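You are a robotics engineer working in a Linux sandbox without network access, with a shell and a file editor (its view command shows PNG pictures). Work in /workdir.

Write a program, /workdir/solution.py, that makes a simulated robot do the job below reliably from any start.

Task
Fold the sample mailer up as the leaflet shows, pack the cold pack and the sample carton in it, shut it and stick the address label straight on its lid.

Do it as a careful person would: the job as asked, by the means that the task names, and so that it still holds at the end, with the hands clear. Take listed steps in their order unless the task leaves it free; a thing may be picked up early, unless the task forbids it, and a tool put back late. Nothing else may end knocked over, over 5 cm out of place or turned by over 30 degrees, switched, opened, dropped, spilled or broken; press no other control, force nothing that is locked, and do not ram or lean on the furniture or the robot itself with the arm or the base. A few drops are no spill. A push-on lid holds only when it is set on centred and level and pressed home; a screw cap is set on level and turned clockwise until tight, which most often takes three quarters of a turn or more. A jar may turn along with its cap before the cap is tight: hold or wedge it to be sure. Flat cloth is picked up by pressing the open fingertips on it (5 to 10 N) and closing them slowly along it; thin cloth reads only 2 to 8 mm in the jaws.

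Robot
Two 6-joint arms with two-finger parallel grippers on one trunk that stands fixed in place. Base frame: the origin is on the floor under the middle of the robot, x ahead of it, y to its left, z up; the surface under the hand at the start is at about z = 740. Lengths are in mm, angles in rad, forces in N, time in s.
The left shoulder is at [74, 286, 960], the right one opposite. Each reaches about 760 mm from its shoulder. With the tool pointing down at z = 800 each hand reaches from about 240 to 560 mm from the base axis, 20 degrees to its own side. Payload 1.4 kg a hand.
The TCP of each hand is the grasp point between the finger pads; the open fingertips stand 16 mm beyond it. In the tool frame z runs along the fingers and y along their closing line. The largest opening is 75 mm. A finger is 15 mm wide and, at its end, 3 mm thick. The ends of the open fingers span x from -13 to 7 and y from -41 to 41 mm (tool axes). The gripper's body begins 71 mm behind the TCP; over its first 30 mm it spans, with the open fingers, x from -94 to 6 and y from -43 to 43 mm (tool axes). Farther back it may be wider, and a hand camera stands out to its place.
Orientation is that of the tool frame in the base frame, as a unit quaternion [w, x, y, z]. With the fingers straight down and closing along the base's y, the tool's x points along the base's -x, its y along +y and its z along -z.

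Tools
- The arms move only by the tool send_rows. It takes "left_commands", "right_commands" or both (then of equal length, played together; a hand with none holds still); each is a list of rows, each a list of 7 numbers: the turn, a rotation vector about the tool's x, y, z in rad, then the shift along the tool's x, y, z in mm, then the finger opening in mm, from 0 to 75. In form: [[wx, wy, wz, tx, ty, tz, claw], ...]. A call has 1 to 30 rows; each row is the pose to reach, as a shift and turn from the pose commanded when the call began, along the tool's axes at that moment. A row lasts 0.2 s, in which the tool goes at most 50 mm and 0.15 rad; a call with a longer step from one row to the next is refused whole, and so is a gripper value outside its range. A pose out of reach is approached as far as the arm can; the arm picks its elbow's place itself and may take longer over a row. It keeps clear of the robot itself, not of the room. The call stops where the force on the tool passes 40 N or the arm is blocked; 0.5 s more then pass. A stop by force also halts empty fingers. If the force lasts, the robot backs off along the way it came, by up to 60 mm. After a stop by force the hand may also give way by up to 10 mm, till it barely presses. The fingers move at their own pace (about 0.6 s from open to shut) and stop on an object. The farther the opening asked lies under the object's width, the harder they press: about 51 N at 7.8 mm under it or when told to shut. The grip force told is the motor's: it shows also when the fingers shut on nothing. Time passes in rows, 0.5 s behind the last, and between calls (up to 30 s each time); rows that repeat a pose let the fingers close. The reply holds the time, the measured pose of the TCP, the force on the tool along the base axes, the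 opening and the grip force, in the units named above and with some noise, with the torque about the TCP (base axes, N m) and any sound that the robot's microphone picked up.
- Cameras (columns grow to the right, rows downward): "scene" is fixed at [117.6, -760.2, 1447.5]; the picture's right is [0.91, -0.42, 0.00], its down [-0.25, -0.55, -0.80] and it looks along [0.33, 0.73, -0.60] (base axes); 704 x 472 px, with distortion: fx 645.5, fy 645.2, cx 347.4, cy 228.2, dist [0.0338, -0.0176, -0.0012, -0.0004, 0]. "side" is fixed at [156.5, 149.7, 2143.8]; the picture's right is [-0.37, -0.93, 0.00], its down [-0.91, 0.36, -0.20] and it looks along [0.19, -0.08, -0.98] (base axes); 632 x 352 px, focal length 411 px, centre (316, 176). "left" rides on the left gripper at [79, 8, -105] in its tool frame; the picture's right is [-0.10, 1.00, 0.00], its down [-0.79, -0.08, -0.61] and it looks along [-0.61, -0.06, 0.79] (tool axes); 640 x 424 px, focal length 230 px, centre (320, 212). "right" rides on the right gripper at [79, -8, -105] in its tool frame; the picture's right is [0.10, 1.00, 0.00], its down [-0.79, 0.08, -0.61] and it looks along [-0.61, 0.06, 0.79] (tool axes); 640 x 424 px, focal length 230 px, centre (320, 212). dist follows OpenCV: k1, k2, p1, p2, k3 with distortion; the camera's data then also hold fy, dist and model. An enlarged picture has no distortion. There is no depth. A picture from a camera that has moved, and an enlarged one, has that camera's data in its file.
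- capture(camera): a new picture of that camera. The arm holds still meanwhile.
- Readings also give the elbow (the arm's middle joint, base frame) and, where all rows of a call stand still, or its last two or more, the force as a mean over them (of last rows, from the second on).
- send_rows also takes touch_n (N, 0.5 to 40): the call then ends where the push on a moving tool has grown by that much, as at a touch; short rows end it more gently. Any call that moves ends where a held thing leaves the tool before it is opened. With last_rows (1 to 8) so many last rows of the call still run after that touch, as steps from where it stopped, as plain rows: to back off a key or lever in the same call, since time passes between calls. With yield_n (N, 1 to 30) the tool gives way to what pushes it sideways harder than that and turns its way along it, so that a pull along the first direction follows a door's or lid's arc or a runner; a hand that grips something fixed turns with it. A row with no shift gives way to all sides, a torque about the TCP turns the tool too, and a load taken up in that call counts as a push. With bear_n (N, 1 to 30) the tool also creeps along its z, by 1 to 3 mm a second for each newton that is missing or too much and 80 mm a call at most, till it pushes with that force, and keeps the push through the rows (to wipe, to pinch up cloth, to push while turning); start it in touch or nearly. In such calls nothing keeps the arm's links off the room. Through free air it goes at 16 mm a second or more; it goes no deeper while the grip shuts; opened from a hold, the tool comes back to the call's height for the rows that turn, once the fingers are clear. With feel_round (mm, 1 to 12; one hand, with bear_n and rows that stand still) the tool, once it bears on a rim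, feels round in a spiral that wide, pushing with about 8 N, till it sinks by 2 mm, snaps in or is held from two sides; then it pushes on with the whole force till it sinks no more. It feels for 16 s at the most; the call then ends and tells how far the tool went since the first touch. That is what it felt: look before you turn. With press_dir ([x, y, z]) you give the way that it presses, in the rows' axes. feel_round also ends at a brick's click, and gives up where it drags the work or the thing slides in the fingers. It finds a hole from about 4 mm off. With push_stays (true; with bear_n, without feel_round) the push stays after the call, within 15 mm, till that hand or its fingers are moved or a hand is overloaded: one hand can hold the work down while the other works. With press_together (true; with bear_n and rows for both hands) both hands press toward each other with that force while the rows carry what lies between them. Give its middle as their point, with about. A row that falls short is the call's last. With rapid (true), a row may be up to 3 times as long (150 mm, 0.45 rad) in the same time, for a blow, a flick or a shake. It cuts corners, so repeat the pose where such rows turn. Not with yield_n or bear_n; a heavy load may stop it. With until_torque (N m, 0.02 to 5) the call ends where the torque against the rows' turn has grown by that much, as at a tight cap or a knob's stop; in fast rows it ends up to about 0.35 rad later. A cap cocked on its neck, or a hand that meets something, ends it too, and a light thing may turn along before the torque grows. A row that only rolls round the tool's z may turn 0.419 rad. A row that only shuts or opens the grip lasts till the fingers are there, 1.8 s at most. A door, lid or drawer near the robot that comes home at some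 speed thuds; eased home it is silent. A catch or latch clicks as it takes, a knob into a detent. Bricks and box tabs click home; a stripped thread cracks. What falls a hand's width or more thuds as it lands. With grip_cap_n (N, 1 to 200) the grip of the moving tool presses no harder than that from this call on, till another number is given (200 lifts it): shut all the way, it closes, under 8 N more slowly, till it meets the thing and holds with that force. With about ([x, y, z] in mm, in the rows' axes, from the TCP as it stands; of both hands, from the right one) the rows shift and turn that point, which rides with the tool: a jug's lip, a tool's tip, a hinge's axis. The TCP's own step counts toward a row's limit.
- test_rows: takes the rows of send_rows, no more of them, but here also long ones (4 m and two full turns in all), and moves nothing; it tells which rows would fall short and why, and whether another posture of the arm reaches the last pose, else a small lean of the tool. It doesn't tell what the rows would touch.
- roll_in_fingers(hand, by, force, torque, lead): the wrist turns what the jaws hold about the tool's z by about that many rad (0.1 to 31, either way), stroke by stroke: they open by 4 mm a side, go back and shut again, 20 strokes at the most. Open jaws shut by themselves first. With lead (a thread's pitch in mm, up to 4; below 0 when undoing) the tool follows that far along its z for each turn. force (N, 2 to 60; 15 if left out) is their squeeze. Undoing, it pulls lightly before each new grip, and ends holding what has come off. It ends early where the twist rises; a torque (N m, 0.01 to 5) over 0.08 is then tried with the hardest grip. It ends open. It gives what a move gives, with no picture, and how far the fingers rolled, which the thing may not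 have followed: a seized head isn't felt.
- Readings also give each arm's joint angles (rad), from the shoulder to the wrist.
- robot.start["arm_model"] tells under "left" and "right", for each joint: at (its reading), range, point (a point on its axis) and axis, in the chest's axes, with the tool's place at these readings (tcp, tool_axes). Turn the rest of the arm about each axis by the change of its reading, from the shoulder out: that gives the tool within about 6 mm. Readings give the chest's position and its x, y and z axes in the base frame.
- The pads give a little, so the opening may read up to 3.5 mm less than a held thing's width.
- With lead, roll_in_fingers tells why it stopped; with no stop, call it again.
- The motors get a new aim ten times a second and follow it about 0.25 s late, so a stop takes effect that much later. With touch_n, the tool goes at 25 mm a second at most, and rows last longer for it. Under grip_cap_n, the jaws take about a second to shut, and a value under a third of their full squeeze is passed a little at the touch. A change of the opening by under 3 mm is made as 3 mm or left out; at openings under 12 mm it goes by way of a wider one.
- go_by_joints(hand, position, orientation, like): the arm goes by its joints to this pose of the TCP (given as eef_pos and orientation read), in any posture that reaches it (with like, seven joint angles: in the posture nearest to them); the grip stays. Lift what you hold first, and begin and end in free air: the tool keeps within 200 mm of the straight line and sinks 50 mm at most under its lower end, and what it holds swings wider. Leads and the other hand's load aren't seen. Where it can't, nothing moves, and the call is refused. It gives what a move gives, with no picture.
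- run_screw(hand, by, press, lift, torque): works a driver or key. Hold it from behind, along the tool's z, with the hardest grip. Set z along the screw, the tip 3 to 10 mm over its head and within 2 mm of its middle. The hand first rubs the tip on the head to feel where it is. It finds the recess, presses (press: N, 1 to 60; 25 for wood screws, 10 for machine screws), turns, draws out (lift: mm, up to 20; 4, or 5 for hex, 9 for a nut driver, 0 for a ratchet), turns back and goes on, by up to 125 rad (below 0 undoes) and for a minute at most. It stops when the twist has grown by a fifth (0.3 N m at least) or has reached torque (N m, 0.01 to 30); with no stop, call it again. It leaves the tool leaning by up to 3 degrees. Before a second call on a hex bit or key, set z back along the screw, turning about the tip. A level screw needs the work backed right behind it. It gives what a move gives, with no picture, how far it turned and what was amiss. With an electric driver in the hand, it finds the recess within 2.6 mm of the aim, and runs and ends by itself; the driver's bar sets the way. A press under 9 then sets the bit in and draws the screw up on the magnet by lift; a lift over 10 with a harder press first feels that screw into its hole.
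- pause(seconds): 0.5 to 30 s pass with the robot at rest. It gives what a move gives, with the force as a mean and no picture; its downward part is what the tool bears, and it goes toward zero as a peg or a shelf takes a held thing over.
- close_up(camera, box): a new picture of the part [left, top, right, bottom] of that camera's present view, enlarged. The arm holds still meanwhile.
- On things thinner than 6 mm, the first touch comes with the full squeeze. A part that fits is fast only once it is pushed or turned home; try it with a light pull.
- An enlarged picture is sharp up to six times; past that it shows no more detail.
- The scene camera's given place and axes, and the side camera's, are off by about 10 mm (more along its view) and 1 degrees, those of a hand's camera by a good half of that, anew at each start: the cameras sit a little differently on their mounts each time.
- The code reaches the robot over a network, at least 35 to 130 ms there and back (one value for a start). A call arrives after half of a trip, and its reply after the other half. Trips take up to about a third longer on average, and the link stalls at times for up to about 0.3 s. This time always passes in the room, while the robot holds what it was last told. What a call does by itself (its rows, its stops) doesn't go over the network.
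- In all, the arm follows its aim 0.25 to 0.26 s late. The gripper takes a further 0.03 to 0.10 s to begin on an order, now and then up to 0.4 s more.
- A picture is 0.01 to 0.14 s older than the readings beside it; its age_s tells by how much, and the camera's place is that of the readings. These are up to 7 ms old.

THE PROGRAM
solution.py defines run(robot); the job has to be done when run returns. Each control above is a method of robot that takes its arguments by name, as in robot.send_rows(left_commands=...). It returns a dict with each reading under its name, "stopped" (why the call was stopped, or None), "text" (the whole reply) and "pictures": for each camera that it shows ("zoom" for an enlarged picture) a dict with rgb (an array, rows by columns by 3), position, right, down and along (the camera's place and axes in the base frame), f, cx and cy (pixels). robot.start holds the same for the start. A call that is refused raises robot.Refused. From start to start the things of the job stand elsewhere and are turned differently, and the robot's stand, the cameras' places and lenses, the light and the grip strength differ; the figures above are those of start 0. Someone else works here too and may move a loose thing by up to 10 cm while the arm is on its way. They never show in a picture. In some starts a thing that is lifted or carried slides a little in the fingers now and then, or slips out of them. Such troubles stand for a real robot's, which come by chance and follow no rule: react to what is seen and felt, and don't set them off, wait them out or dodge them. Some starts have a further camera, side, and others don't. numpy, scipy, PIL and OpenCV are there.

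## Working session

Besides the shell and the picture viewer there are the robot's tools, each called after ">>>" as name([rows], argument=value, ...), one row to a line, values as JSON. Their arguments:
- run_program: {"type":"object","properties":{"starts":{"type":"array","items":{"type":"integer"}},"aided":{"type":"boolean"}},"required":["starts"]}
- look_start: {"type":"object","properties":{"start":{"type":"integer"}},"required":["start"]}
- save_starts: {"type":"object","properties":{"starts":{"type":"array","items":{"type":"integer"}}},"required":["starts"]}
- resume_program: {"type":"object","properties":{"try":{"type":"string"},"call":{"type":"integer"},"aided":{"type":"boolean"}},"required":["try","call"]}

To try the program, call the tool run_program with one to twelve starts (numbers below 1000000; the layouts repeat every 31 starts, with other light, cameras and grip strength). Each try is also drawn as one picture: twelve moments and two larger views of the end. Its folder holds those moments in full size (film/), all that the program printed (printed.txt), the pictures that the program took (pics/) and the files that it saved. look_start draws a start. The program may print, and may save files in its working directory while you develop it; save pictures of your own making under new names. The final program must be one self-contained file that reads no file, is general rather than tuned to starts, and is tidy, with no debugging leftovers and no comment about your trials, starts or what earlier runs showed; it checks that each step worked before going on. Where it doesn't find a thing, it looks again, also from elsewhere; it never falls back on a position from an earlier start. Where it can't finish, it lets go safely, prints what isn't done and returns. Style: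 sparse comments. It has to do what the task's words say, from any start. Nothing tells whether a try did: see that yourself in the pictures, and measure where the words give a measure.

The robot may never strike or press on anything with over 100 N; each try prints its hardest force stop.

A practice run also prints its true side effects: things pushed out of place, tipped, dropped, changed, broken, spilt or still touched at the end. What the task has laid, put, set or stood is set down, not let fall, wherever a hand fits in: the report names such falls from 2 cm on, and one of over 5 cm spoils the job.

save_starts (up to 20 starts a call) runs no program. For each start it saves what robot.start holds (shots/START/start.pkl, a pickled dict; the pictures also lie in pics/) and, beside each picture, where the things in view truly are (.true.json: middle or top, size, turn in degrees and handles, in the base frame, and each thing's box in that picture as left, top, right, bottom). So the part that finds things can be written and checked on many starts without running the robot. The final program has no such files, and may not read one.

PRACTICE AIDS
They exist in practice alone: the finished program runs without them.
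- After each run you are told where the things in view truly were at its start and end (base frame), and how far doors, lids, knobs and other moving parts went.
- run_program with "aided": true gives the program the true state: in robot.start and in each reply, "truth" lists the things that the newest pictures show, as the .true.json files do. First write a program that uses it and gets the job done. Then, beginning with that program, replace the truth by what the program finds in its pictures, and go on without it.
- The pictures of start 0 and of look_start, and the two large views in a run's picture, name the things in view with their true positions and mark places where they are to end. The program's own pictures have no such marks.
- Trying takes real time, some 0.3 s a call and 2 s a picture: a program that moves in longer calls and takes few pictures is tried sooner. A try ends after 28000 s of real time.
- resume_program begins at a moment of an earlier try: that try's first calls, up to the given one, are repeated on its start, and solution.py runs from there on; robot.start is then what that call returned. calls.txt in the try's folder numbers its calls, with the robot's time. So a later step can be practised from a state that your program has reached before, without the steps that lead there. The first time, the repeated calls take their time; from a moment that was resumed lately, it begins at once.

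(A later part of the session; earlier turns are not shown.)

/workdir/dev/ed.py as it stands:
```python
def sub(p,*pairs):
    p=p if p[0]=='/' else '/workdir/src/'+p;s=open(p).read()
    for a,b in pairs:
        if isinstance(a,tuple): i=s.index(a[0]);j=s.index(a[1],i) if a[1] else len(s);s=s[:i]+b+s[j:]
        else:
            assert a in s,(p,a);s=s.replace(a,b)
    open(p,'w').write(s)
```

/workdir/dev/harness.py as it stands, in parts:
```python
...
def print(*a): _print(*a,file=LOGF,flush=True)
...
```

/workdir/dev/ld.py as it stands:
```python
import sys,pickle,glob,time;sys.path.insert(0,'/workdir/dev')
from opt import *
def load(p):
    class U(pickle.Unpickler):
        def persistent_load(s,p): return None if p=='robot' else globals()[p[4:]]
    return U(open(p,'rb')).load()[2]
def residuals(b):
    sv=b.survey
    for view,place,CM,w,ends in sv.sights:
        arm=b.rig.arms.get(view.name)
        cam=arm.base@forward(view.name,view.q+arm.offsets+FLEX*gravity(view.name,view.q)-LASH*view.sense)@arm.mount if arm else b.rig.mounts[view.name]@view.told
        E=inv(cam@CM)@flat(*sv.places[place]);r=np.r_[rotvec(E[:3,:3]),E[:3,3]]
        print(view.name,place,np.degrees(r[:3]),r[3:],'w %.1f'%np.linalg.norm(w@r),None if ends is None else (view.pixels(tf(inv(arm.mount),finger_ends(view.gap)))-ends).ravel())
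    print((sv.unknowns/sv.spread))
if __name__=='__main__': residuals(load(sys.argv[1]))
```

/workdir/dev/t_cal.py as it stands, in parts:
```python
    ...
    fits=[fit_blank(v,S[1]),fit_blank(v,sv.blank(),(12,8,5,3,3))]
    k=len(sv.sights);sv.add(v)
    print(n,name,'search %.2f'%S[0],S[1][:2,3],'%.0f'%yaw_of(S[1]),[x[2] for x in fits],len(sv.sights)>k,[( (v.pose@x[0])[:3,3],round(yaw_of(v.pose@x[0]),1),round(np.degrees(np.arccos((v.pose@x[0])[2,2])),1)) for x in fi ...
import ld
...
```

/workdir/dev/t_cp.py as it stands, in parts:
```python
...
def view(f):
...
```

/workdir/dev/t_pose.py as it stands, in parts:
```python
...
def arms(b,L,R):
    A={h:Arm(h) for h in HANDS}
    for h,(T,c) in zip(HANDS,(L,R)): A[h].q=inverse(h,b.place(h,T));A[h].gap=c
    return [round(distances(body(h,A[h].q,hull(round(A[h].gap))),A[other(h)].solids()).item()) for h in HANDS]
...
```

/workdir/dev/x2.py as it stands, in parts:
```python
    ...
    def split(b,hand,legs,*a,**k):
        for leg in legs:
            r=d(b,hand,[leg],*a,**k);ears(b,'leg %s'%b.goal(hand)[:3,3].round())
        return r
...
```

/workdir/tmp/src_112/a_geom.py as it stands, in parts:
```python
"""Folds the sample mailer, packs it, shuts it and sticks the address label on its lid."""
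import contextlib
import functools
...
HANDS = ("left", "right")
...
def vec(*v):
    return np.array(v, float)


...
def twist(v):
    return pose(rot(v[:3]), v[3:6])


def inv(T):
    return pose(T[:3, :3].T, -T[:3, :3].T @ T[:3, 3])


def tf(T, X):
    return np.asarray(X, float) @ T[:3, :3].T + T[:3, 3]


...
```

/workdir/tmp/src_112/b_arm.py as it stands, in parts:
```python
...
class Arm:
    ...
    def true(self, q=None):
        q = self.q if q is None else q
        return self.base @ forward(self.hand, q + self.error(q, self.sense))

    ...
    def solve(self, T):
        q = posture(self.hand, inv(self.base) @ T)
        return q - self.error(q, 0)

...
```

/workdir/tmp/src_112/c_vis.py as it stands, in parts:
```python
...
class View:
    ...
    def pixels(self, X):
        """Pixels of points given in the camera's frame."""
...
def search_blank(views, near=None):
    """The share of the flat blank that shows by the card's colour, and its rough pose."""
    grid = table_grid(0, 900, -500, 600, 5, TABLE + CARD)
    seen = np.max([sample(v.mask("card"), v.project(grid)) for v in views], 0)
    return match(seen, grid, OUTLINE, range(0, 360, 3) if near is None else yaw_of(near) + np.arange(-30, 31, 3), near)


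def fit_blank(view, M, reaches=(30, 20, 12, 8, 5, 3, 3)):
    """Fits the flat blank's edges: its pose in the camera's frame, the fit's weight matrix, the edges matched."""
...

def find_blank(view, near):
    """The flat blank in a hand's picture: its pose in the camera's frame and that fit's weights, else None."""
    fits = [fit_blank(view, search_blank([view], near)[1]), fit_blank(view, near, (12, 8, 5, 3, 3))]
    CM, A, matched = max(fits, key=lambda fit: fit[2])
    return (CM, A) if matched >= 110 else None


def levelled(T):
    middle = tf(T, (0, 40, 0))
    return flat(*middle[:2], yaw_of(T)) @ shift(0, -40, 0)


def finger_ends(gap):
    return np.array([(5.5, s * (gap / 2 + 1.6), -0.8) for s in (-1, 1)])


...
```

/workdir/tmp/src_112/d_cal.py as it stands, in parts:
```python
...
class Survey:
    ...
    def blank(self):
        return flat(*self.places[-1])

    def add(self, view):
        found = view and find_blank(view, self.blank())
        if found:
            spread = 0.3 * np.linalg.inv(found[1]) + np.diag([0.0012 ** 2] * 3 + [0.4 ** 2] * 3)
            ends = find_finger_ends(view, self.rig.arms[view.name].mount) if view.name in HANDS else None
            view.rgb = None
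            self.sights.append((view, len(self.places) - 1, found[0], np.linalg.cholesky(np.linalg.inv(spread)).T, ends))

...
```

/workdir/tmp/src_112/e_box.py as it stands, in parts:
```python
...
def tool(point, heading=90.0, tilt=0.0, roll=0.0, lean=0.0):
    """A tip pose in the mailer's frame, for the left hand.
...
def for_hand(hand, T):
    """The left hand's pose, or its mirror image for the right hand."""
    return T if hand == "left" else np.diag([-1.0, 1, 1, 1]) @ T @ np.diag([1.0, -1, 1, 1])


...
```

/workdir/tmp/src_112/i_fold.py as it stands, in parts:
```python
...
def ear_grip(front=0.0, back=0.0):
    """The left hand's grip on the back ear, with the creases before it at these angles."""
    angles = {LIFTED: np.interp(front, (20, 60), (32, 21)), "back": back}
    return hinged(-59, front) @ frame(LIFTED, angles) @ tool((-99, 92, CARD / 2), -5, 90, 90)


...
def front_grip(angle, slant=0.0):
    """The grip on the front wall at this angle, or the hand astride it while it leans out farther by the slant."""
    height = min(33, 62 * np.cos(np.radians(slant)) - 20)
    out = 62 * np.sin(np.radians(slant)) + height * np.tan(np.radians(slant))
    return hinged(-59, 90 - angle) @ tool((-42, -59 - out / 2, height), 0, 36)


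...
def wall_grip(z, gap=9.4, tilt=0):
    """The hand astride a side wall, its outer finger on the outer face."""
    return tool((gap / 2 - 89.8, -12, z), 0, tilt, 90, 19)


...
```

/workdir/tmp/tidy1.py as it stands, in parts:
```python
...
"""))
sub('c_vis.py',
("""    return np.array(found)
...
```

View /workdir/tmp/m1.png

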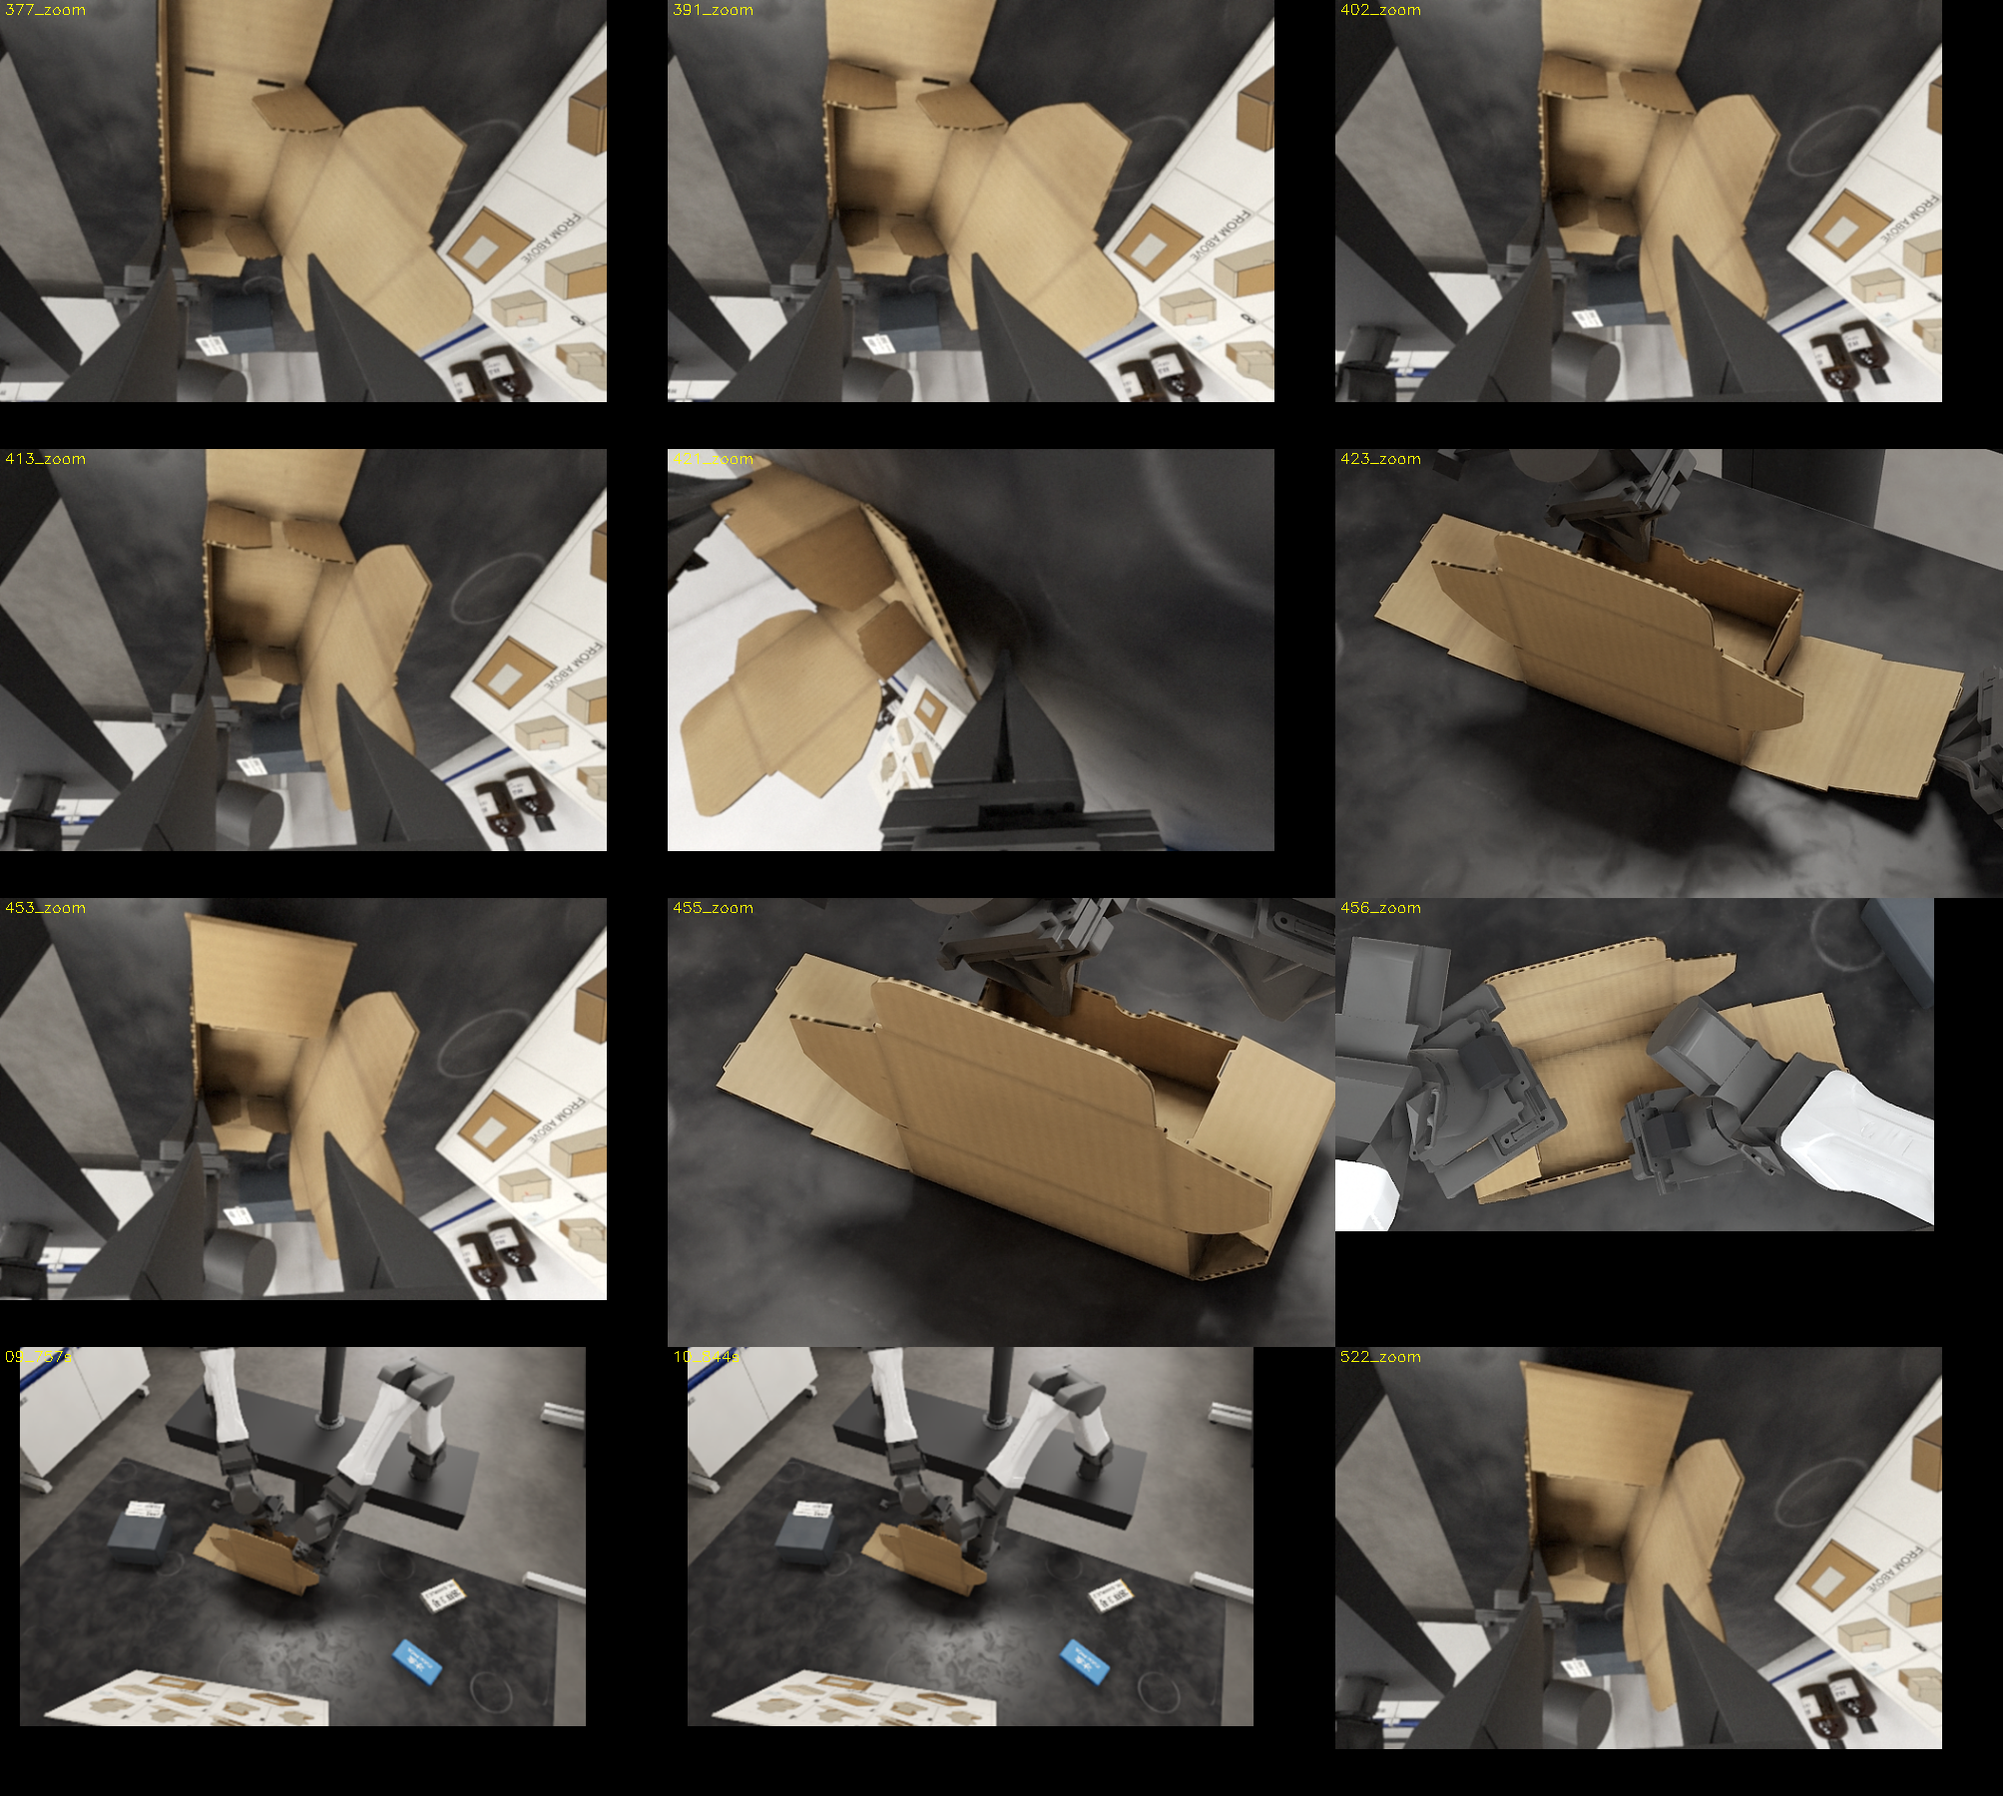

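```bash
cd /workdir; sed -n 1,30p src/a_geom.py; python - <<'E'
import sys; sys.path.insert(0,'dev')
from ed import sub
sub('c_vis.py',
 (("def find_blank(view, near):","def levelled(T):"),
 '''def find_blank(view, near):
    """The flat blank in a picture whose camera may be tilted a little: its pose in the camera's frame and that fit's weights."""
    fits, tilted = [fit_blank(view, near, (12, 8, 5, 3, 3))], copy.copy(view)
    for tilt in sorted(itertools.product((0, 0.08, -0.08, 0.16, -0.16), repeat=2), key=np.linalg.norm):
        tilted.pose = view.pose @ twist(vec(*tilt, 0, 0, 0, 0))
        fits.append(fit_blank(tilted, search_blank([tilted], near)[1]))
        CM, A, matched = max(fits, key=lambda fit: fit[2])
        if matched >= (110 if len(fits) > 9 else 170):
            return CM, A
    return None


'''))
E
sed -i 's/^import contextlib$/import contextlib\nimport copy/' src/a_geom.py; grep -n "^import\|^from" src/a_geom.py; grep -n "itertools" src/*.py | head -3
```

```text
"""Folds the sample mailer, packs it, shuts it and sticks the address label on its lid."""
import contextlib
import functools
import re

import cv2
import numpy as np
from scipy.sparse.csgraph import dijkstra
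from scipy.spatial.transform import Rotation

HANDS = ("left", "right")
SIDE = {"left": 1, "right": -1}
TABLE = 740.0
CARD = 2.7
UP = np.array([0.0, 0.0, 1.0])


class Trouble(Exception):
    """A step that could not be done."""


class Miss(Trouble):
    """A try that went wrong and has left the hand free for another."""


# ---------------------------------------------------------------- geometry

def vec(*v):
    return np.array(v, float)

2:import contextlib
3:import copy
4:import functools
5:import re
7:import cv2
8:import numpy as np
9:from scipy.sparse.csgraph import dijkstra
10:from scipy.spatial.transform import Rotation
src/c_vis.py:177:    for tilt in sorted(itertools.product((0, 0.08, -0.08, 0.16, -0.16), repeat=2), key=np.linalg.norm):
```

```bash
cd /workdir; sed -i 's/^import functools$/import functools\nimport itertools/' src/a_geom.py; sed -i 's/k=len(sv.sights);sv.add(v)/import time;t=time.time();k=len(sv.sights);sv.add(v);t=time.time()-t/; s/len(sv.sights)>k,\[(/len(sv.sights)>k,"%.1fs"%t,[(/' dev/t_cal.py; python dev/t_cal.py 112_start117 117 3 43 | cut -c1-170;  python dev/t_cal.py 112_start117 117 57 95 | cut -c1-170 | tail -18; python dev/t_cal.py 112_start117 117 106 143 | cut -c1-170 | tail -18
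```

```text
0.7918059229850769 [420.  10.] -57.00000000000003
3 scene search 0.97 [420.  55.] -51 [335, 19] True 0.1s (array([420.9,  57.9, 733.4]), np.float64(-51.3), np.float64(0.3))
4 side search 0.96 [435.  65.] -51 [359, 0] True 0.1s (array([429.9,  66.4, 752.4]), np.float64(-52.1), np.float64(1.4))
7 left search 0.84 [430.  30.] -57 [313, 315] True 0.1s (array([421.1,  31.9, 746.4]), np.float64(-57.3), np.float64(0.3))
10 left search 0.56 [455. -20.] -45 [28, 0] True 0.6s (array([440.1, -20.1, 711.4]), np.float64(-42.1), np.float64(14.4))
12 left search 0.62 [435.  15.] -69 [29, 0] True 0.8s (array([411.2,  14.6, 720.5]), np.float64(-63.0), np.float64(11.9))
15 left search 0.78 [455.  30.] -57 [62, 43] True 0.2s (array([458. ,  39.2, 717.8]), np.float64(-60.9), np.float64(8.0))
17 left search 0.81 [435.  40.] -57 [224, 135] True 0.1s (array([421.4,  43.9, 745.7]), np.float64(-57.6), np.float64(0.5))
20 left search 0.72 [430.  50.] -60 [208, 0] True 0.1s (array([431.4,  57.4, 754.6]), np.float64(-57.5), np.float64(5.4))
24 right search 0.88 [440.  60.] -57 [296, 26] True 0.1s (array([436.6,  56.6, 739.1]), np.float64(-55.2), np.float64(1.6))
29 right search 0.72 [435.  65.] -57 [186, 0] True 0.1s (array([434.5,  58.5, 738.3]), np.float64(-55.7), np.float64(0.7))
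32 right search 0.71 [420.  55.] -57 [257, 28] True 0.1s (array([430.7,  58.1, 731.6]), np.float64(-55.3), np.float64(2.7))
34 right search 0.76 [440.  55.] -54 [245, 0] True 0.1s (array([433.4,  51.2, 739.7]), np.float64(-55.3), np.float64(1.1))
37 right search 0.78 [445.  30.] -54 [299, 152] True 0.1s (array([439.7,  47.9, 730.2]), np.float64(-55.2), np.float64(2.9))
40 right search 0.73 [425.  65.] -54 [198, 0] True 0.1s (array([429.2,  60.1, 735.7]), np.float64(-55.1), np.float64(2.8))
42 scene search 0.97 [420.  55.] -51 [334, 34] True 0.1s (array([420.9,  57.9, 733.4]), np.float64(-51.3), np.float64(0.3))
43 side search 0.96 [435.  65.] -51 [360, 0] True 0.1s (array([429.9,  66.4, 752.5]), np.float64(-52.1), np.float64(1.4))
misfit 1.057724234387764
True
scene 0 [-0.  0.  0.] [ 0. -0.  0.] w 0.1 None
side 0 [ 0.  -0.1  0. ] [ 0.   0.  -0.2] w 0.4 None
left 0 [-0.  0. -0.] [ 0.2 -0.6  0.5] w 1.8 None
left 0 [-0.   0.1 -0.1] [-0.3 -0.4 -0. ] w 2.3 None
left 0 [ 0.6 -0.1  0.4] [ 0.6 -1.  -1. ] w 4.0 None
left 0 [-0.1 -0.2  0.1] [ 1.9  0.5 -0.3] w 5.8 None
left 0 [ 0.  0. -0.] [-0.8  0.7  0.7] w 3.1 None
left 0 [ 0.1 -0.1 -0. ] [-0.2 -0.2 -0.5] w 2.1 None
right 0 [ 0.1 -0.1  0.2] [-0.6 -0.  -0.3] w 4.2 [-10.   -0.  -12.8   3.6]
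right 0 [ 0.2  0.5 -0. ] [0.2 0.1 0.2] w 6.0 None
right 0 [-0.2 -0.1  0.1] [-0.  -0.1  2.3] w 5.8 None
right 0 [-0.1 -0.1 -0.2] [ 0.4 -0.1 -0.1] w 3.1 None
right 0 [ 0.1  0.2 -0.1] [-0.8 -0.3 -0.5] w 3.3 None
right 0 [ 0.1 -0.  -0. ] [ 0.5  0.2 -0.1] w 1.7 None
scene 0 [-0. -0. -0.] [-0.  0. -0.] w 0.1 None
side 0 [ 0. -0.  0.] [ 0.   0.  -0.2] w 0.3 None
[-0.5 -0.2 -0.   2.5  0.5  4.3  0.6 -0.3 -1.9  0.2  1.1  4.2 -0.4 -2.6  0.2  1.3 -0.3 -1.4 -0.1  0.2 -1.   0.4 -1.2 -2.8 -1.5  0.6 -1.   0.1  0.5 -0.  -0.  -3.  -0.  -1.1
  0.4 -0.5 -0.2  1.2  0.6 -1.6 -0.4  1.9  0.9]
scene 0 [-0.  0.  0.] [ 0. -0.  0.] w 0.1 None
side 0 [ 0.  -0.1  0. ] [ 0.   0.  -0.2] w 0.4 None
left 0 [ 0.1  0.1 -0.1] [ 0.9 -0.   0.7] w 3.7 None
left 0 [ 0.  -0.1 -0.1] [ 0.4 -2.9 -1.5] w 8.3 None
left 0 [ 0.2  0.  -0. ] [-0. -0. -0.] w 1.9 None
left 0 [-0.2  0.   0.1] [0.1 0.  0.9] w 3.5 None
left 0 [0. 0. 0.] [-0.9  1.  -1. ] w 4.1 None
left 0 [ 0.  -0.2  0.2] [-0.9 -0.   0.2] w 4.8 None
right 0 [ 0.1 -0.1  0.1] [-0.3 -0.1 -0.5] w 2.5 None
right 0 [0.3 0.1 0. ] [-0.1 -0.1 -0.2] w 3.9 None
right 0 [-0.  0.  0.] [-0.3 -1.4  1.3] w 4.4 None
right 0 [0.  0.1 0. ] [0.1 0.2 0.1] w 0.8 None
right 0 [ 0.  -0.  -0.4] [3.2 0.  0.2] w 9.3 None
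right 0 [-0.2 -0.3 -0.3] [ 0.   0.6 -0.3] w 5.4 None
scene 0 [-0. -0.  0.] [-0.  0. -0.] w 0.1 None
side 0 [ 0.  -0.1  0. ] [ 0.   0.  -0.2] w 0.4 None
[ 0.1 -0.4 -0.8  2.7  0.5  4.5  0.8  0.1 -1.8  0.   0.9  4.4  0.3 -2.3 -0.   1.3  0.7 -1.3  0.4  0.8 -1.1  0.  -1.1 -2.6 -1.6  0.2 -1.   0.3 -0.   0.7 -0.5 -2.5  0.2 -1. 
  0.3 -0.5 -0.1  1.2  0.6 -1.6 -0.4  1.9  0.9]
scene 0 [-0. -0.  0.] [ 0. -0.  0.] w 0.1 None
side 0 [ 0.  -0.1  0. ] [ 0.   0.  -0.2] w 0.4 None
left 0 [ 0.1  0.1 -0.2] [ 0.6 -0.1  0.8] w 4.2 None
left 0 [ 0.  -0.1 -0.1] [ 0.3 -2.3 -1.4] w 6.7 None
left 0 [0.2 0.  0. ] [ 0.  -0.  -0.3] w 2.4 None
left 0 [-0.3  0.   0.1] [0.1 0.4 0.7] w 3.7 None
left 0 [0. 0. 0.] [-0.6  1.7 -1.1] w 5.1 None
left 0 [-0.  -0.2  0.2] [-0.8 -0.2  0.6] w 4.8 None
right 0 [ 0.1 -0.   0.1] [-0.4 -0.1 -0.5] w 2.4 None
right 0 [0.2 0.1 0.1] [-0.2 -0.2 -0.2] w 3.4 None
right 0 [-0.  0.  0.] [-0.2 -1.6  1.2] w 4.5 None
right 0 [0. 0. 0.] [0.1 0.1 0.1] w 0.7 None
right 0 [ 0.  -0.  -0.3] [2.8 0.1 0. ] w 8.2 None
right 0 [-0.3 -0.4 -0.3] [ 0.1  0.6 -0.4] w 5.8 None
scene 0 [0. 0. 0.] [ 0.  0. -0.] w 0.0 None
side 0 [ 0. -0.  0.] [ 0.   0.  -0.2] w 0.3 None
[ 0.1 -0.4 -0.9  2.8  0.5  4.5  0.8  0.  -1.8 -0.   1.   4.2  0.4 -2.3 -0.1  1.2  0.8 -1.6  0.4  0.7 -1.1  0.  -1.1 -2.6 -1.6  0.2 -1.   0.3  0.1  0.7 -0.8 -2.3  0.2 -1. 
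  0.3 -0.5 -0.1  1.2  0.6 -1.6 -0.4  1.9  0.9]
```

```bash
cd /workdir; cat > tmp/x.py <<'E'
import sys;sys.path.insert(0,'dev')
from ld import *
U=[];seen=set()
for f in sorted(glob.glob('runs/1[01][0-9]_start*/ck_3.pkl')):
    s=f.split('/')[1].split('_')[1]
    if s in seen: continue
    seen.add(s)
    try: b=load(f)
    except Exception as e: print(f,e);continue
    sv=b.survey;u=(sv.unknowns/sv.spread)[:36].reshape(2,18);U+=list(u)
    o=[]
    for h in HANDS:
        S=[x for x in sv.sights if x[0].name==h]
        E=[np.abs(x[0].pixels(tf(inv(b.rig.arms[h].mount),finger_ends(x[0].gap)))-x[4]).max() for x in S if x[4] is not None]
        o.append('%d sights, ends %s'%(len(S),np.array(E)))
    print(s,*o)
U=np.array(U);print(np.sqrt((U**2).mean(0)));print(abs(U).max(0));print(U.mean(0))
E
python tmp/x.py
```

```text
start38 8 sights, ends [] 8 sights, ends [ 0.2 28.6  0.2  0.3  0.2]
start39 8 sights, ends [] 8 sights, ends []
start46 6 sights, ends [0.9] 8 sights, ends [ 0.3  0.3 21.4  0.2  0.4  0.4]
start53 8 sights, ends [ 0.2 23.6] 8 sights, ends []
start59 8 sights, ends [] 8 sights, ends [0.5 0.4]
start60 8 sights, ends [ 0.9 21.2] 8 sights, ends []
start62 8 sights, ends [] 8 sights, ends []
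start64 8 sights, ends [] 8 sights, ends []
start65 8 sights, ends [15.3 10.7 23.3] 8 sights, ends []
start66 8 sights, ends [] 8 sights, ends [ 0.4  0.2  0.4 22.   0.2]
start68 8 sights, ends [] 8 sights, ends [0.5]
start71 7 sights, ends [18.2  0.7  0.5  0.4 14.1  0.7 22.3] 8 sights, ends [0.2 0.3 2.7 0.2]
start72 8 sights, ends [] 8 sights, ends [22.3]
start73 8 sights, ends [] 8 sights, ends []
start74 8 sights, ends [0.1 0.4] 8 sights, ends [0.8]
start80 8 sights, ends [] 8 sights, ends [ 1.5  0.3  0.2 20.1]
start83 8 sights, ends [] 8 sights, ends [0.2 0.3 0.2 0.2 0.1]
start88 8 sights, ends [16.8] 8 sights, ends []
start34 8 sights, ends [19.2  0.3  0.3] 8 sights, ends []
start36 8 sights, ends [] 8 sights, ends [ 0.1  0.3  0.2  0.3  0.2  0.  21.3]
start40 6 sights, ends [] 8 sights, ends [8.  0.9]
start45 8 sights, ends [23.6  0.3] 8 sights, ends [17.9 13.7]
start47 8 sights, ends [] 8 sights, ends [20.2  7.5  0.5]
start48 8 sights, ends [] 8 sights, ends [18.9]
start50 8 sights, ends [] 8 sights, ends [23.1 11.  20.7]
start54 8 sights, ends [ 0.2 12.8  0.3 21.7] 8 sights, ends []
start55 6 sights, ends [15.1] 8 sights, ends [9.6]
start56 8 sights, ends [ 0.5  0.5 18.7  0.7  0.4] 8 sights, ends [ 0.2  0.3  0.3  0.2  0.2 21.3  0.3]
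start58 8 sights, ends [] 8 sights, ends [23.1  0.5 23.1]
start61 8 sights, ends [] 8 sights, ends [21.6]
start10 6 sights, ends [] 6 sights, ends [11.4]
start128 7 sights, ends [] 8 sights, ends [ 0.5  0.5 20.4]
start132 8 sights, ends [ 0.6 10.1 11.6  0.6  0.4] 8 sights, ends [13.2  0.4]
start135 8 sights, ends [] 8 sights, ends [ 0.3  0.5  0.3  0.3  0.3 21.9  0.3]
start14 8 sights, ends [ 1.9 18.5] 8 sights, ends []
start144 8 sights, ends [19.6  0.6] 8 sights, ends [0.2]
start15 8 sights, ends [ 0.5  0.3 21.6 19.5] 8 sights, ends []
start16 8 sights, ends [11.4  0.4] 8 sights, ends []
start18 8 sights, ends [] 8 sights, ends [13.8  0.2  0.2 19.8]
start19 8 sights, ends [0.3 0.2] 8 sights, ends [24.1]
start21 8 sights, ends [] 8 sights, ends []
start98 8 sights, ends [] 8 sights, ends [19.4]
start23 8 sights, ends [0.6] 8 sights, ends [ 0.6  0.6 16.7  0.6]
start24 8 sights, ends [] 8 sights, ends [25.7  0.3  0.3  0.4  0.3]
start25 8 sights, ends [0.5] 8 sights, ends [ 0.4  0.2  0.6  0.4 21. ]
[0.5 0.5 0.8 1.2 0.9 1.5 0.7 0.8 0.7 0.9 0.9 1.6 0.8 2.8 0.2 0.9 0.4 0.8]
[1.5 1.1 1.8 2.7 2.2 4.5 2.  2.2 2.4 2.  2.3 4.3 2.6 4.8 0.6 2.1 1.  1.9]
[ 0.1  0.1 -0.5  0.1  0.1 -0.   0.1  0.  -0.1 -0.2  0.1  0.1  0.1 -2.6 -0.  -0.1 -0.  -0.6]
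```

```bash
cd /workdir; cat > tmp/x.py <<'E'
import sys;sys.path.insert(0,'dev')
from ld import *
from multiprocessing import Pool
NEW=np.array([0.008,0.008,0.012,0.03,0.025,0.04]+[0.007]*3+[4,4,7]+[0.005,0.015,0.003]+[4,3,4])
PS=[wall_grip(18),front_grip(90),tool((-195,-12,6),0,46,90,19),ear_grip()]
def tips(b,Q):
    M=b.survey.blank()
    return np.array([[for_hand(h,inv(M)@b.rig.arms[h].true(q))[:3,3] for q in Q[h]] for h in HANDS])
def one(f):
    b=load(f);sv=b.survey;M=sv.blank()
    for a in b.rig.arms.values(): a.sense=np.zeros(6)
    Q={h:[b.rig.arms[h].solve(M@for_hand(h,P)) for P in PS] for h in HANDS}
    sv.solve();t0=tips(b,Q)
    n=[sum(1 for x in sv.sights if x[0].name==h and x[4] is not None and np.abs(x[0].pixels(tf(inv(b.rig.arms[h].mount),finger_ends(x[0].gap)))-x[4]).max()<2) for h in HANDS]
    S=list(sv.sights);sv.sights=[(*x[:4],None) for x in S];sv.solve();t1=tips(b,Q)
    sv.spread[:36]=np.r_[NEW,NEW];sv.solve();t2=tips(b,Q)
    sv.sights=S;sv.solve();t3=tips(b,Q)
    return [(f.split('/')[1],h,n[i],(t1-t0)[i,0],(t2-t3)[i,0],(t3-t0)[i,0],abs(t1-t0)[i].max(),abs(t2-t3)[i].max(),abs(t3-t0)[i].max()) for i,h in enumerate(HANDS)]
F={f.split('/')[1].split('_')[1]:f for f in sorted(glob.glob('runs/1[01][0-9]_start*/ck_3.pkl'))}
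with Pool(4) as p: R=sum(p.map(one,list(F.values())),[])
for r in sorted(R,key=lambda r:-r[2])[:46]: print(*r[:6],'%.1f %.1f %.1f'%r[6:])
print(np.array([r[8] for r in R if r[2]==0]))
E
nproc; OMP_NUM_THREADS=1 timeout 560 python tmp/x.py
```

```text
2multiprocessing.pool.RemoteTraceback: 
"""
Traceback (most recent call last):
  File "/workdir/tmp/x.py", line 12, in one
    Q={h:[b.rig.arms[h].solve(M@for_hand(h,P)) for P in PS] for h in HANDS}
          ~~~~~~~~~~~~~~~~~~~^^^^^^^^^^^^^^^^^
  File "<string>", line 266, in solve
  File "<string>", line 189, in posture
opt.Trouble: the right hand does not reach [569. -41. 745.]
"""

The above exception was the direct cause of the following exception:

Traceback (most recent call last):
  File "/workdir/tmp/x.py", line 20, in <module>
    with Pool(4) as p: R=sum(p.map(one,list(F.values())),[])
                             ~~~~~^^^^^^^^^^^^^^^^^^^^^^
opt.Trouble: the right hand does not reach [569. -41. 745.]
```

```bash
cd /workdir; sed -i 's/,ear_grip()\]/]/; s/Pool(4)/Pool(2)/; s/tool((-195,-12,6),0,46,90,19)/tool((-120,-12,6),0,30,90,19)/' tmp/x.py; OMP_NUM_THREADS=1 timeout 560 python tmp/x.py
```

```text
107_start36 right 6 [ 0.1  0.1 -0.1] [ 0.3  0.2 -0.5] [ 0.   0.1 -0.1] 0.1 0.5 0.1
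107_start56 right 6 [ 0.1  0.1 -0.5] [ 0.1  0.1 -0.7] [-0.   0.1 -0. ] 0.6 0.9 0.2
110_start135 right 6 [ 0.7  0.1 -0.8] [ 0.7  0.1 -1. ] [0.  0.2 0. ] 0.9 1.0 0.2
100_start46 right 5 [-0.3  0.2 -0.7] [-0.2  0.2 -0.9] [-0.1  0.1 -0.1] 1.3 1.5 0.1
103_start83 right 5 [ 0.1  0.1 -0.6] [ 0.3  0.2 -1. ] [0.  0.1 0.1] 0.6 1.0 0.2
100_start38 right 4 [-0.1 -0.2  0.2] [ 0.  -0.1 -0.1] [ 0.1  0.1 -0. ] 0.2 0.2 0.2
103_start66 right 4 [ 0.1  0.3 -0.8] [ 0.2  0.3 -1.1] [ 0.  0. -0.] 0.9 1.1 0.1
103_start71 left 4 [ 0.4 -0.3  0.5] [ 0.3 -0.2  0.2] [ 0.1  0.1 -0.2] 0.7 0.4 0.3
107_start56 left 4 [ 0.   0.4 -1.3] [ 0.   0.5 -1.6] [ 0.2  0.1 -0.3] 1.5 1.8 0.3
111_start19 left 4 [-0.2 -0.1  0.1] [-0.1 -0.1 -0. ] [ 0.  0. -0.] 0.2 0.1 0.1
111_start24 right 4 [ 0.   0.1 -0.3] [-0.1  0.1 -0.5] [-0.   0.  -0.1] 0.4 0.7 0.1
111_start25 right 4 [ 0.2  0.6 -0.1] [ 0.3  0.7 -0.3] [ 0.1  0.2 -0. ] 0.8 0.9 0.3
103_start71 right 3 [ 0.6  0.4 -1.6] [ 0.6  0.5 -2. ] [-0.1  0.4 -0.1] 1.6 2.0 0.5
103_start80 right 3 [-0.1  0.1  0.2] [-0.   0.1 -0.1] [ 0.   0.3 -0. ] 0.4 0.3 0.4
110_start132 left 3 [ 0.7  0.4 -1.3] [ 0.7  0.6 -1.6] [-0.   0.1 -0.2] 1.3 1.6 0.2
111_start23 right 3 [-0.3  0.1 -0.6] [-0.2  0.2 -0.8] [ 0.  0. -0.] 0.8 1.0 0.1
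100_start59 right 2 [-0.3 -0.   1. ] [-0.3 -0.   0.9] [ 0.   0.1 -0.1] 1.1 1.0 0.1
103_start74 left 2 [ 0.2  0.2 -0.8] [ 0.3  0.3 -1. ] [ 0.   0.1 -0.1] 0.8 1.1 0.1
107_start34 left 2 [-0.3 -0.1  1.2] [-0.3 -0.1  1.2] [-0.1  0.1 -0. ] 1.3 1.3 0.1
107_start54 left 2 [-0.5 -0.   0.2] [-0.4 -0.   0.1] [ 0.   0.1 -0.1] 0.5 0.4 0.1
110_start128 right 2 [-0.2 -0.7  1.9] [-0.1 -0.6  1.5] [0.2 0.2 0.1] 2.0 1.5 0.3
111_start15 left 2 [ 0.2 -0.   0.9] [ 0.3 -0.   0.7] [-0.   0.1 -0.2] 1.1 0.8 0.3
111_start18 right 2 [-0.2  0.1  0.4] [-0.1  0.1  0.2] [ 0.1  0.2 -0. ] 0.4 0.2 0.3
111_start21 right 2 [ 0.3  0.1 -0.5] [ 0.3  0.  -0.5] [0.1 0.2 0.2] 0.5 0.5 0.3
100_start46 left 1 [-0.6 -0.6  1.8] [-0.5 -0.7  1.8] [ 0.1  0.3 -0.4] 1.8 1.8 0.5
100_start53 left 1 [0.1 0.  0.2] [ 0.2  0.  -0. ] [ 0.1  0.1 -0.2] 0.2 0.2 0.3
100_start60 left 1 [ 0.   0.1 -0.9] [ 0.1  0.1 -0.9] [ 0.   0.1 -0.2] 0.9 0.9 0.3
103_start68 right 1 [ 0.1 -0.  -0.2] [ 0.  -0.  -0.4] [ 0.   0.1 -0.2] 0.2 0.5 0.2
103_start74 right 1 [-0.4 -0.2  0.4] [-0.4 -0.1  0.3] [ 0.  0. -0.] 0.4 0.4 0.1
107_start40 right 1 [ 0.7  0.3 -0.6] [ 0.8  0.4 -1. ] [ 0.1  0.3 -0.2] 0.7 1.0 0.3
107_start45 left 1 [-0.2 -0.   0.6] [-0.1 -0.1  0.4] [ 0.1  0.2 -0.2] 0.6 0.5 0.2
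107_start47 right 1 [ 0.3  0.2 -0.6] [ 0.3  0.2 -0.6] [-0.  0.  0.] 0.6 0.6 0.1
107_start58 right 1 [ 0.1 -0.2  0.6] [ 0.1 -0.   0.1] [ 0.1  0.2 -0.2] 0.7 0.2 0.3
111_start10 right 1 [-0.3  0.8 -0.2] [-0.3  0.9 -0.4] [ 0.   0.  -0.1] 1.0 1.1 0.2
110_start132 right 1 [ 0.   0.1 -0.3] [ 0.1  0.2 -0.6] [ 0.1  0.1 -0.3] 0.4 0.8 0.4
111_start14 left 1 [-0.5 -0.1 -0.2] [-0.4 -0.  -0.4] [ 0.2  0.2 -0.2] 0.5 0.6 0.3
111_start144 left 1 [-0.3 -0.   1.6] [-0.4 -0.1  1.5] [ 0.   0.1 -0.1] 1.8 1.6 0.2
111_start144 right 1 [-0.1 -0.1  0.3] [-0.3 -0.   0.2] [-0.2 -0.   0.1] 0.4 0.3 0.2
111_start23 left 1 [ 0.1 -0.1  0.2] [ 0.3 -0.1  0. ] [ 0.1  0.1 -0.2] 0.2 0.3 0.2
111_start25 left 1 [-0.1 -0.   0.3] [-0.1  0.   0.2] [-0.1  0.  -0.2] 0.4 0.2 0.2
100_start38 left 0 [ 0. -0. -0.] [ 0. -0. -0.] [ 0.2  0.1 -0.4] 0.0 0.0 0.4
100_start39 left 0 [0. 0. 0.] [ 0.  0. -0.] [-0.1  0.  -0.2] 0.0 0.0 0.2
100_start39 right 0 [-0. -0.  0.] [ 0. -0. -0.] [ 0.2  0.2 -0.7] 0.0 0.0 0.7
100_start53 right 0 [-0.  0.  0.] [-0. -0.  0.] [-0.1  0.1 -0. ] 0.0 0.0 0.2
100_start59 left 0 [0.1 0.  0. ] [0.1 0.  0. ] [-0.1  0.  -0. ] 0.1 0.1 0.1
100_start60 right 0 [-0. -0.  0.] [-0. -0.  0.] [-0.1  0.  -0. ] 0.0 0.0 0.1
[0.4 0.2 0.7 0.2 0.1 0.1 0.1 0.2 0.2 0.1 0.2 0.1 0.2 0.2 0.6 0.2 0.2 0.3 0.3 0.2 0.3 0.4 0.1 0.5 0.3 0.  0.2 0.2 0.1 0.2 0.3 0.2 0.7 0.7 0.1 0.2 0.2 0.6 0.2 0.3 0.2 0.2 0.1 0.1 0.3 0.2 0.3 0.3 0.3
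 0.4]
```

```bash
cd /workdir; git status 2>/dev/null | head -1; diff -r tmp/src_112 src | head -60; cat dev/x3.py; sed -n 30,218p src/a_geom.py
```

```text
diff -r tmp/src_112/a_geom.py src/a_geom.py
2a3
> import copy
3a5
> import itertools
diff -r tmp/src_112/c_vis.py src/c_vis.py
175,178c175,183
<     """The flat blank in a hand's picture: its pose in the camera's frame and that fit's weights, else None."""
<     fits = [fit_blank(view, search_blank([view], near)[1]), fit_blank(view, near, (12, 8, 5, 3, 3))]
<     CM, A, matched = max(fits, key=lambda fit: fit[2])
<     return (CM, A) if matched >= 110 else None
---
>     """The flat blank in a picture whose camera may be tilted a little: its pose in the camera's frame and that fit's weights."""
>     fits, tilted = [fit_blank(view, near, (12, 8, 5, 3, 3))], copy.copy(view)
>     for tilt in sorted(itertools.product((0, 0.08, -0.08, 0.16, -0.16), repeat=2), key=np.linalg.norm):
>         tilted.pose = view.pose @ twist(vec(*tilt, 0, 0, 0, 0))
>         fits.append(fit_blank(tilted, search_blank([tilted], near)[1]))
>         CM, A, matched = max(fits, key=lambda fit: fit[2])
>         if matched >= (110 if len(fits) > 9 else 170):
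>             return CM, A
>     return None
# stress: first seating of each side is left undone, first laying of one good is too far forward
_seat=seat_tabs;SEEN=set()
def seat_tabs(b,hand):
    if isinstance(b,Rehearsal) or hand in SEEN: return _seat(b,hand)
    SEEN.add(hand);push=(1,4)[int(abs(ROBOT.start['left_eef_pos'][0])*10+(hand=='left'))%2]
    b.do(hand,[to(force=-push*UP,hold=3)]);flag('stub seat',hand,push,b.rig.heard);return 'click' in b.rig.heard
_lay=lay_down
def lay_down(b,place,y):
    pick=int(abs(ROBOT.start['left_eef_pos'][1])*10)%2
    if isinstance(b,Rehearsal) or 'laid' in SEEN or (place[0,3]>0)!=pick: return _lay(b,place,y)
    SEEN.add('laid');flag('stub lay',place[0,3])
    b.do('left',[to(laying(place,y,6),4),to(laying(place,y-14,6),2,hold=1),to(laying(place,y-14),3),to(force=-3*UP,hold=1),to()])
traced('set_back');traced('press_top',lambda b,*a:b.rig.heard)
_in=lying_inside
def lying_inside(b,name,place):
    r=_in(b,name,place)
    if not isinstance(b,Rehearsal):
        t=ROBOT.last.get(name);X=t and inv(b.M)@b.off@flat(*t['centre'][:2],t['yaw'])
        print('  inside',ROBOT.n,name,None if r is None else ((r.min(0)+r.max(0))/2,np.ptp(r,axis=0)),'true',t and fmt(X))
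    return r
def vec(*v):
    return np.array(v, float)


def unit(v):
    return np.asarray(v, float) / np.linalg.norm(v)


def rot(v):
    return cv2.Rodrigues(np.asarray(v, float))[0]


def rotvec(R):
    return Rotation.from_matrix(R).as_rotvec()


def rx(deg):
    return rot([np.radians(deg), 0, 0])


def ry(deg):
    return rot([0, np.radians(deg), 0])


def rz(deg):
    return rot([0, 0, np.radians(deg)])


def pose(R=np.eye(3), p=(0, 0, 0)):
    T = np.eye(4)
    T[:3, :3], T[:3, 3] = R, p
    return T


def shift(*p):
    return pose(p=p)


def twist(v):
    return pose(rot(v[:3]), v[3:6])


def inv(T):
    return pose(T[:3, :3].T, -T[:3, :3].T @ T[:3, 3])


def tf(T, X):
    return np.asarray(X, float) @ T[:3, :3].T + T[:3, 3]


def flat(x, y, yaw, z=TABLE):
    return pose(rz(yaw), (x, y, z))


def about(point, R):
    return shift(*point) @ pose(R) @ shift(*-vec(*point))


def raised(T, height):
    return shift(0, 0, height) @ T


def backed(T, distance):
    return T @ shift(0, 0, -distance)


def yaw_of(T):
    return np.degrees(np.arctan2(T[1, 0], T[0, 0]))


def wrap(deg, period=360):
    return (deg + period / 2) % period - period / 2


def between(A, B, s):
    return pose(A[:3, :3] @ rot(s * rotvec(A[:3, :3].T @ B[:3, :3])), A[:3, 3] + s * (B[:3, 3] - A[:3, 3]))


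def apart(A, B):
    return np.linalg.norm(B[:3, 3] - A[:3, 3]), np.linalg.norm(rotvec(A[:3, :3].T @ B[:3, :3]))


def best(options):
    """The option with the highest score, which comes first in it."""
    return max(options, key=lambda option: option[0])


def line(A, B, step, turn=0.11):
    d, a = apart(A, B)
    n = max(1, int(np.ceil(max(d / step, a / turn))))
    return [between(A, B, (i + 1) / n) for i in range(n)]


# ---------------------------------------------------------------- arm kinematics
# Poses are those of the tip frame: tool axes, origin between the ends of the fingers.

LOW = vec(-2.583, -1.536, 0.035, -1.536, 0.035, -2.059)
HIGH = vec(3.019, 2.059, 3.054, 1.536, 3.107, 2.059)
Q0 = vec(0, 0, np.pi / 2, np.pi / 2, np.pi / 2, 0)
JOINTS = np.array([[0, 0, 0], [20, 0, 0], [20, 0, 264], [265, 0, 324], [265, 0, 250], [265, 0, 214.7]], float)
MASSES = ((1, 1.47, (20, 0, 132)), (2, 0.98, (140, 0, 318)), (3, 0.47, (295, 0, 272)),
          (4, 0.40, (265, 0, 245)), (5, 0.65, (265, 0, 170)))
DOWN = np.diag([-1.0, 1.0, -1.0])
TIP = shift(0, 0, 16)
STIFFNESS = vec(80, 80, 80, 10, 10, 10)


def shoulder(hand):
    return vec(60, 300 * SIDE[hand], 960)


def links(hand, q):
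    """The links' displacements from the reference posture, and the joints' points and axes."""
    s = SIDE[hand]
    axes = np.array([[0, 0, -s], [0, 1, 0], [0, 1, 0], [0, 1, 0], [s, 0, 0], [0, 0, s]], float)
    T, frames, points, dirs = pose(p=shoulder(hand)), [], [], []
    for P, axis, angle in zip(JOINTS, axes, q - Q0):
        points.append(tf(T, P))
        dirs.append(T[:3, :3] @ axis)
        R = rot(axis * angle)
        T = T @ pose(R, P - R @ P)
        frames.append(T)
    return frames, np.array(points), np.array(dirs)


def forward(hand, q):
    return links(hand, q)[0][-1] @ pose(DOWN, (221, 0, 67.7))


def inverse(hand, T):
    s, R = SIDE[hand], T[:3, :3]
    W = T[:3, 3] - 44 * R[:, 0] - 182.3 * R[:, 2] - shoulder(hand)
    azimuth = np.arctan2(W[1], W[0])
    L = rot([0, 0, -azimuth]) @ R @ DOWN
    pitch, lean, roll = np.arctan2(L[0, 2], L[2, 2]), -np.arcsin(np.clip(L[1, 2], -1, 1)), np.arctan2(L[1, 0], L[1, 1])
    r, z = np.hypot(W[0], W[1]) - 20 + 74 * np.sin(pitch), W[2] + 74 * np.cos(pitch)
    upper, lower = 264, np.hypot(245, 60)
    cosine = (r * r + z * z - upper ** 2 - lower ** 2) / (2 * upper * lower)
    if abs(cosine) > 1:
        return None
    bend = np.arccos(cosine)
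    q2 = np.arctan2(r, z) - np.arctan2(lower * np.sin(bend), upper + lower * np.cos(bend))
    q3 = bend - np.arctan2(245, 60)
    return vec(-s * azimuth, q2, q3, pitch - q2 - q3, s * lean, s * roll) + Q0


def margin(hand, T):
    """How far, in rad, the joints stay from their ends at this pose; 100 mm of spare reach count as one."""
    q = inverse(hand, T)
    return -1.0 if q is None else min((q - LOW).min(), (HIGH - q).min(), 5.13 - 5.16 * np.cos((q[2] - 0.24) / 2))


def posture(hand, T):
    """The joint angles for a pose. Where the arm is a little too short for it, the hand leans about its tip."""
    axis = unit(np.cross(T[:3, :3] @ (44, 0, 256), T[:3, 3] - shoulder(hand)))
    for lean in np.arange(0, 0.3, 0.005):
        q = inverse(hand, pose(rot(lean * axis) @ T[:3, :3], T[:3, 3]))
        if q is not None and q[2] > 0.48:
            return q
    raise Trouble(f"the {hand} hand does not reach {T[:3, 3].round()}")


def swing(hand, A, B):
    """The poses from A to B with all joints turning evenly."""
    a, b = posture(hand, A), posture(hand, B)
    n = int(max(abs(b - a).max() / 0.11, apart(A, B)[0] / 40)) + 1
    return [forward(hand, a + (b - a) * (i + 1) / n) for i in range(n)]


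def gravity(hand, q):
    frames, points, dirs = links(hand, q)
    torque = np.zeros(6)
    for k, mass, centre in MASSES:
        arm = tf(frames[k], centre) - points[:k + 1]
        torque[:k + 1] += 9.81e-3 * mass * (arm[:, 0] * dirs[:k + 1, 1] - arm[:, 1] * dirs[:k + 1, 0])
    return torque


def jacobian(hand, q):
    """Metres of tip travel per rad, one row a joint."""
    frames, points, dirs = links(hand, q)
    return np.cross(dirs, tf(frames[-1], (221, 0, 67.7)) - points) / 1000


def camera_mount(hand):
    s = SIDE[hand]
    z = unit([-0.6103, -0.0593 * s, 0.79])
    x = vec(-0.0973 * s, 0.9953, 0)
    x = unit(x - z * (x @ z))
```

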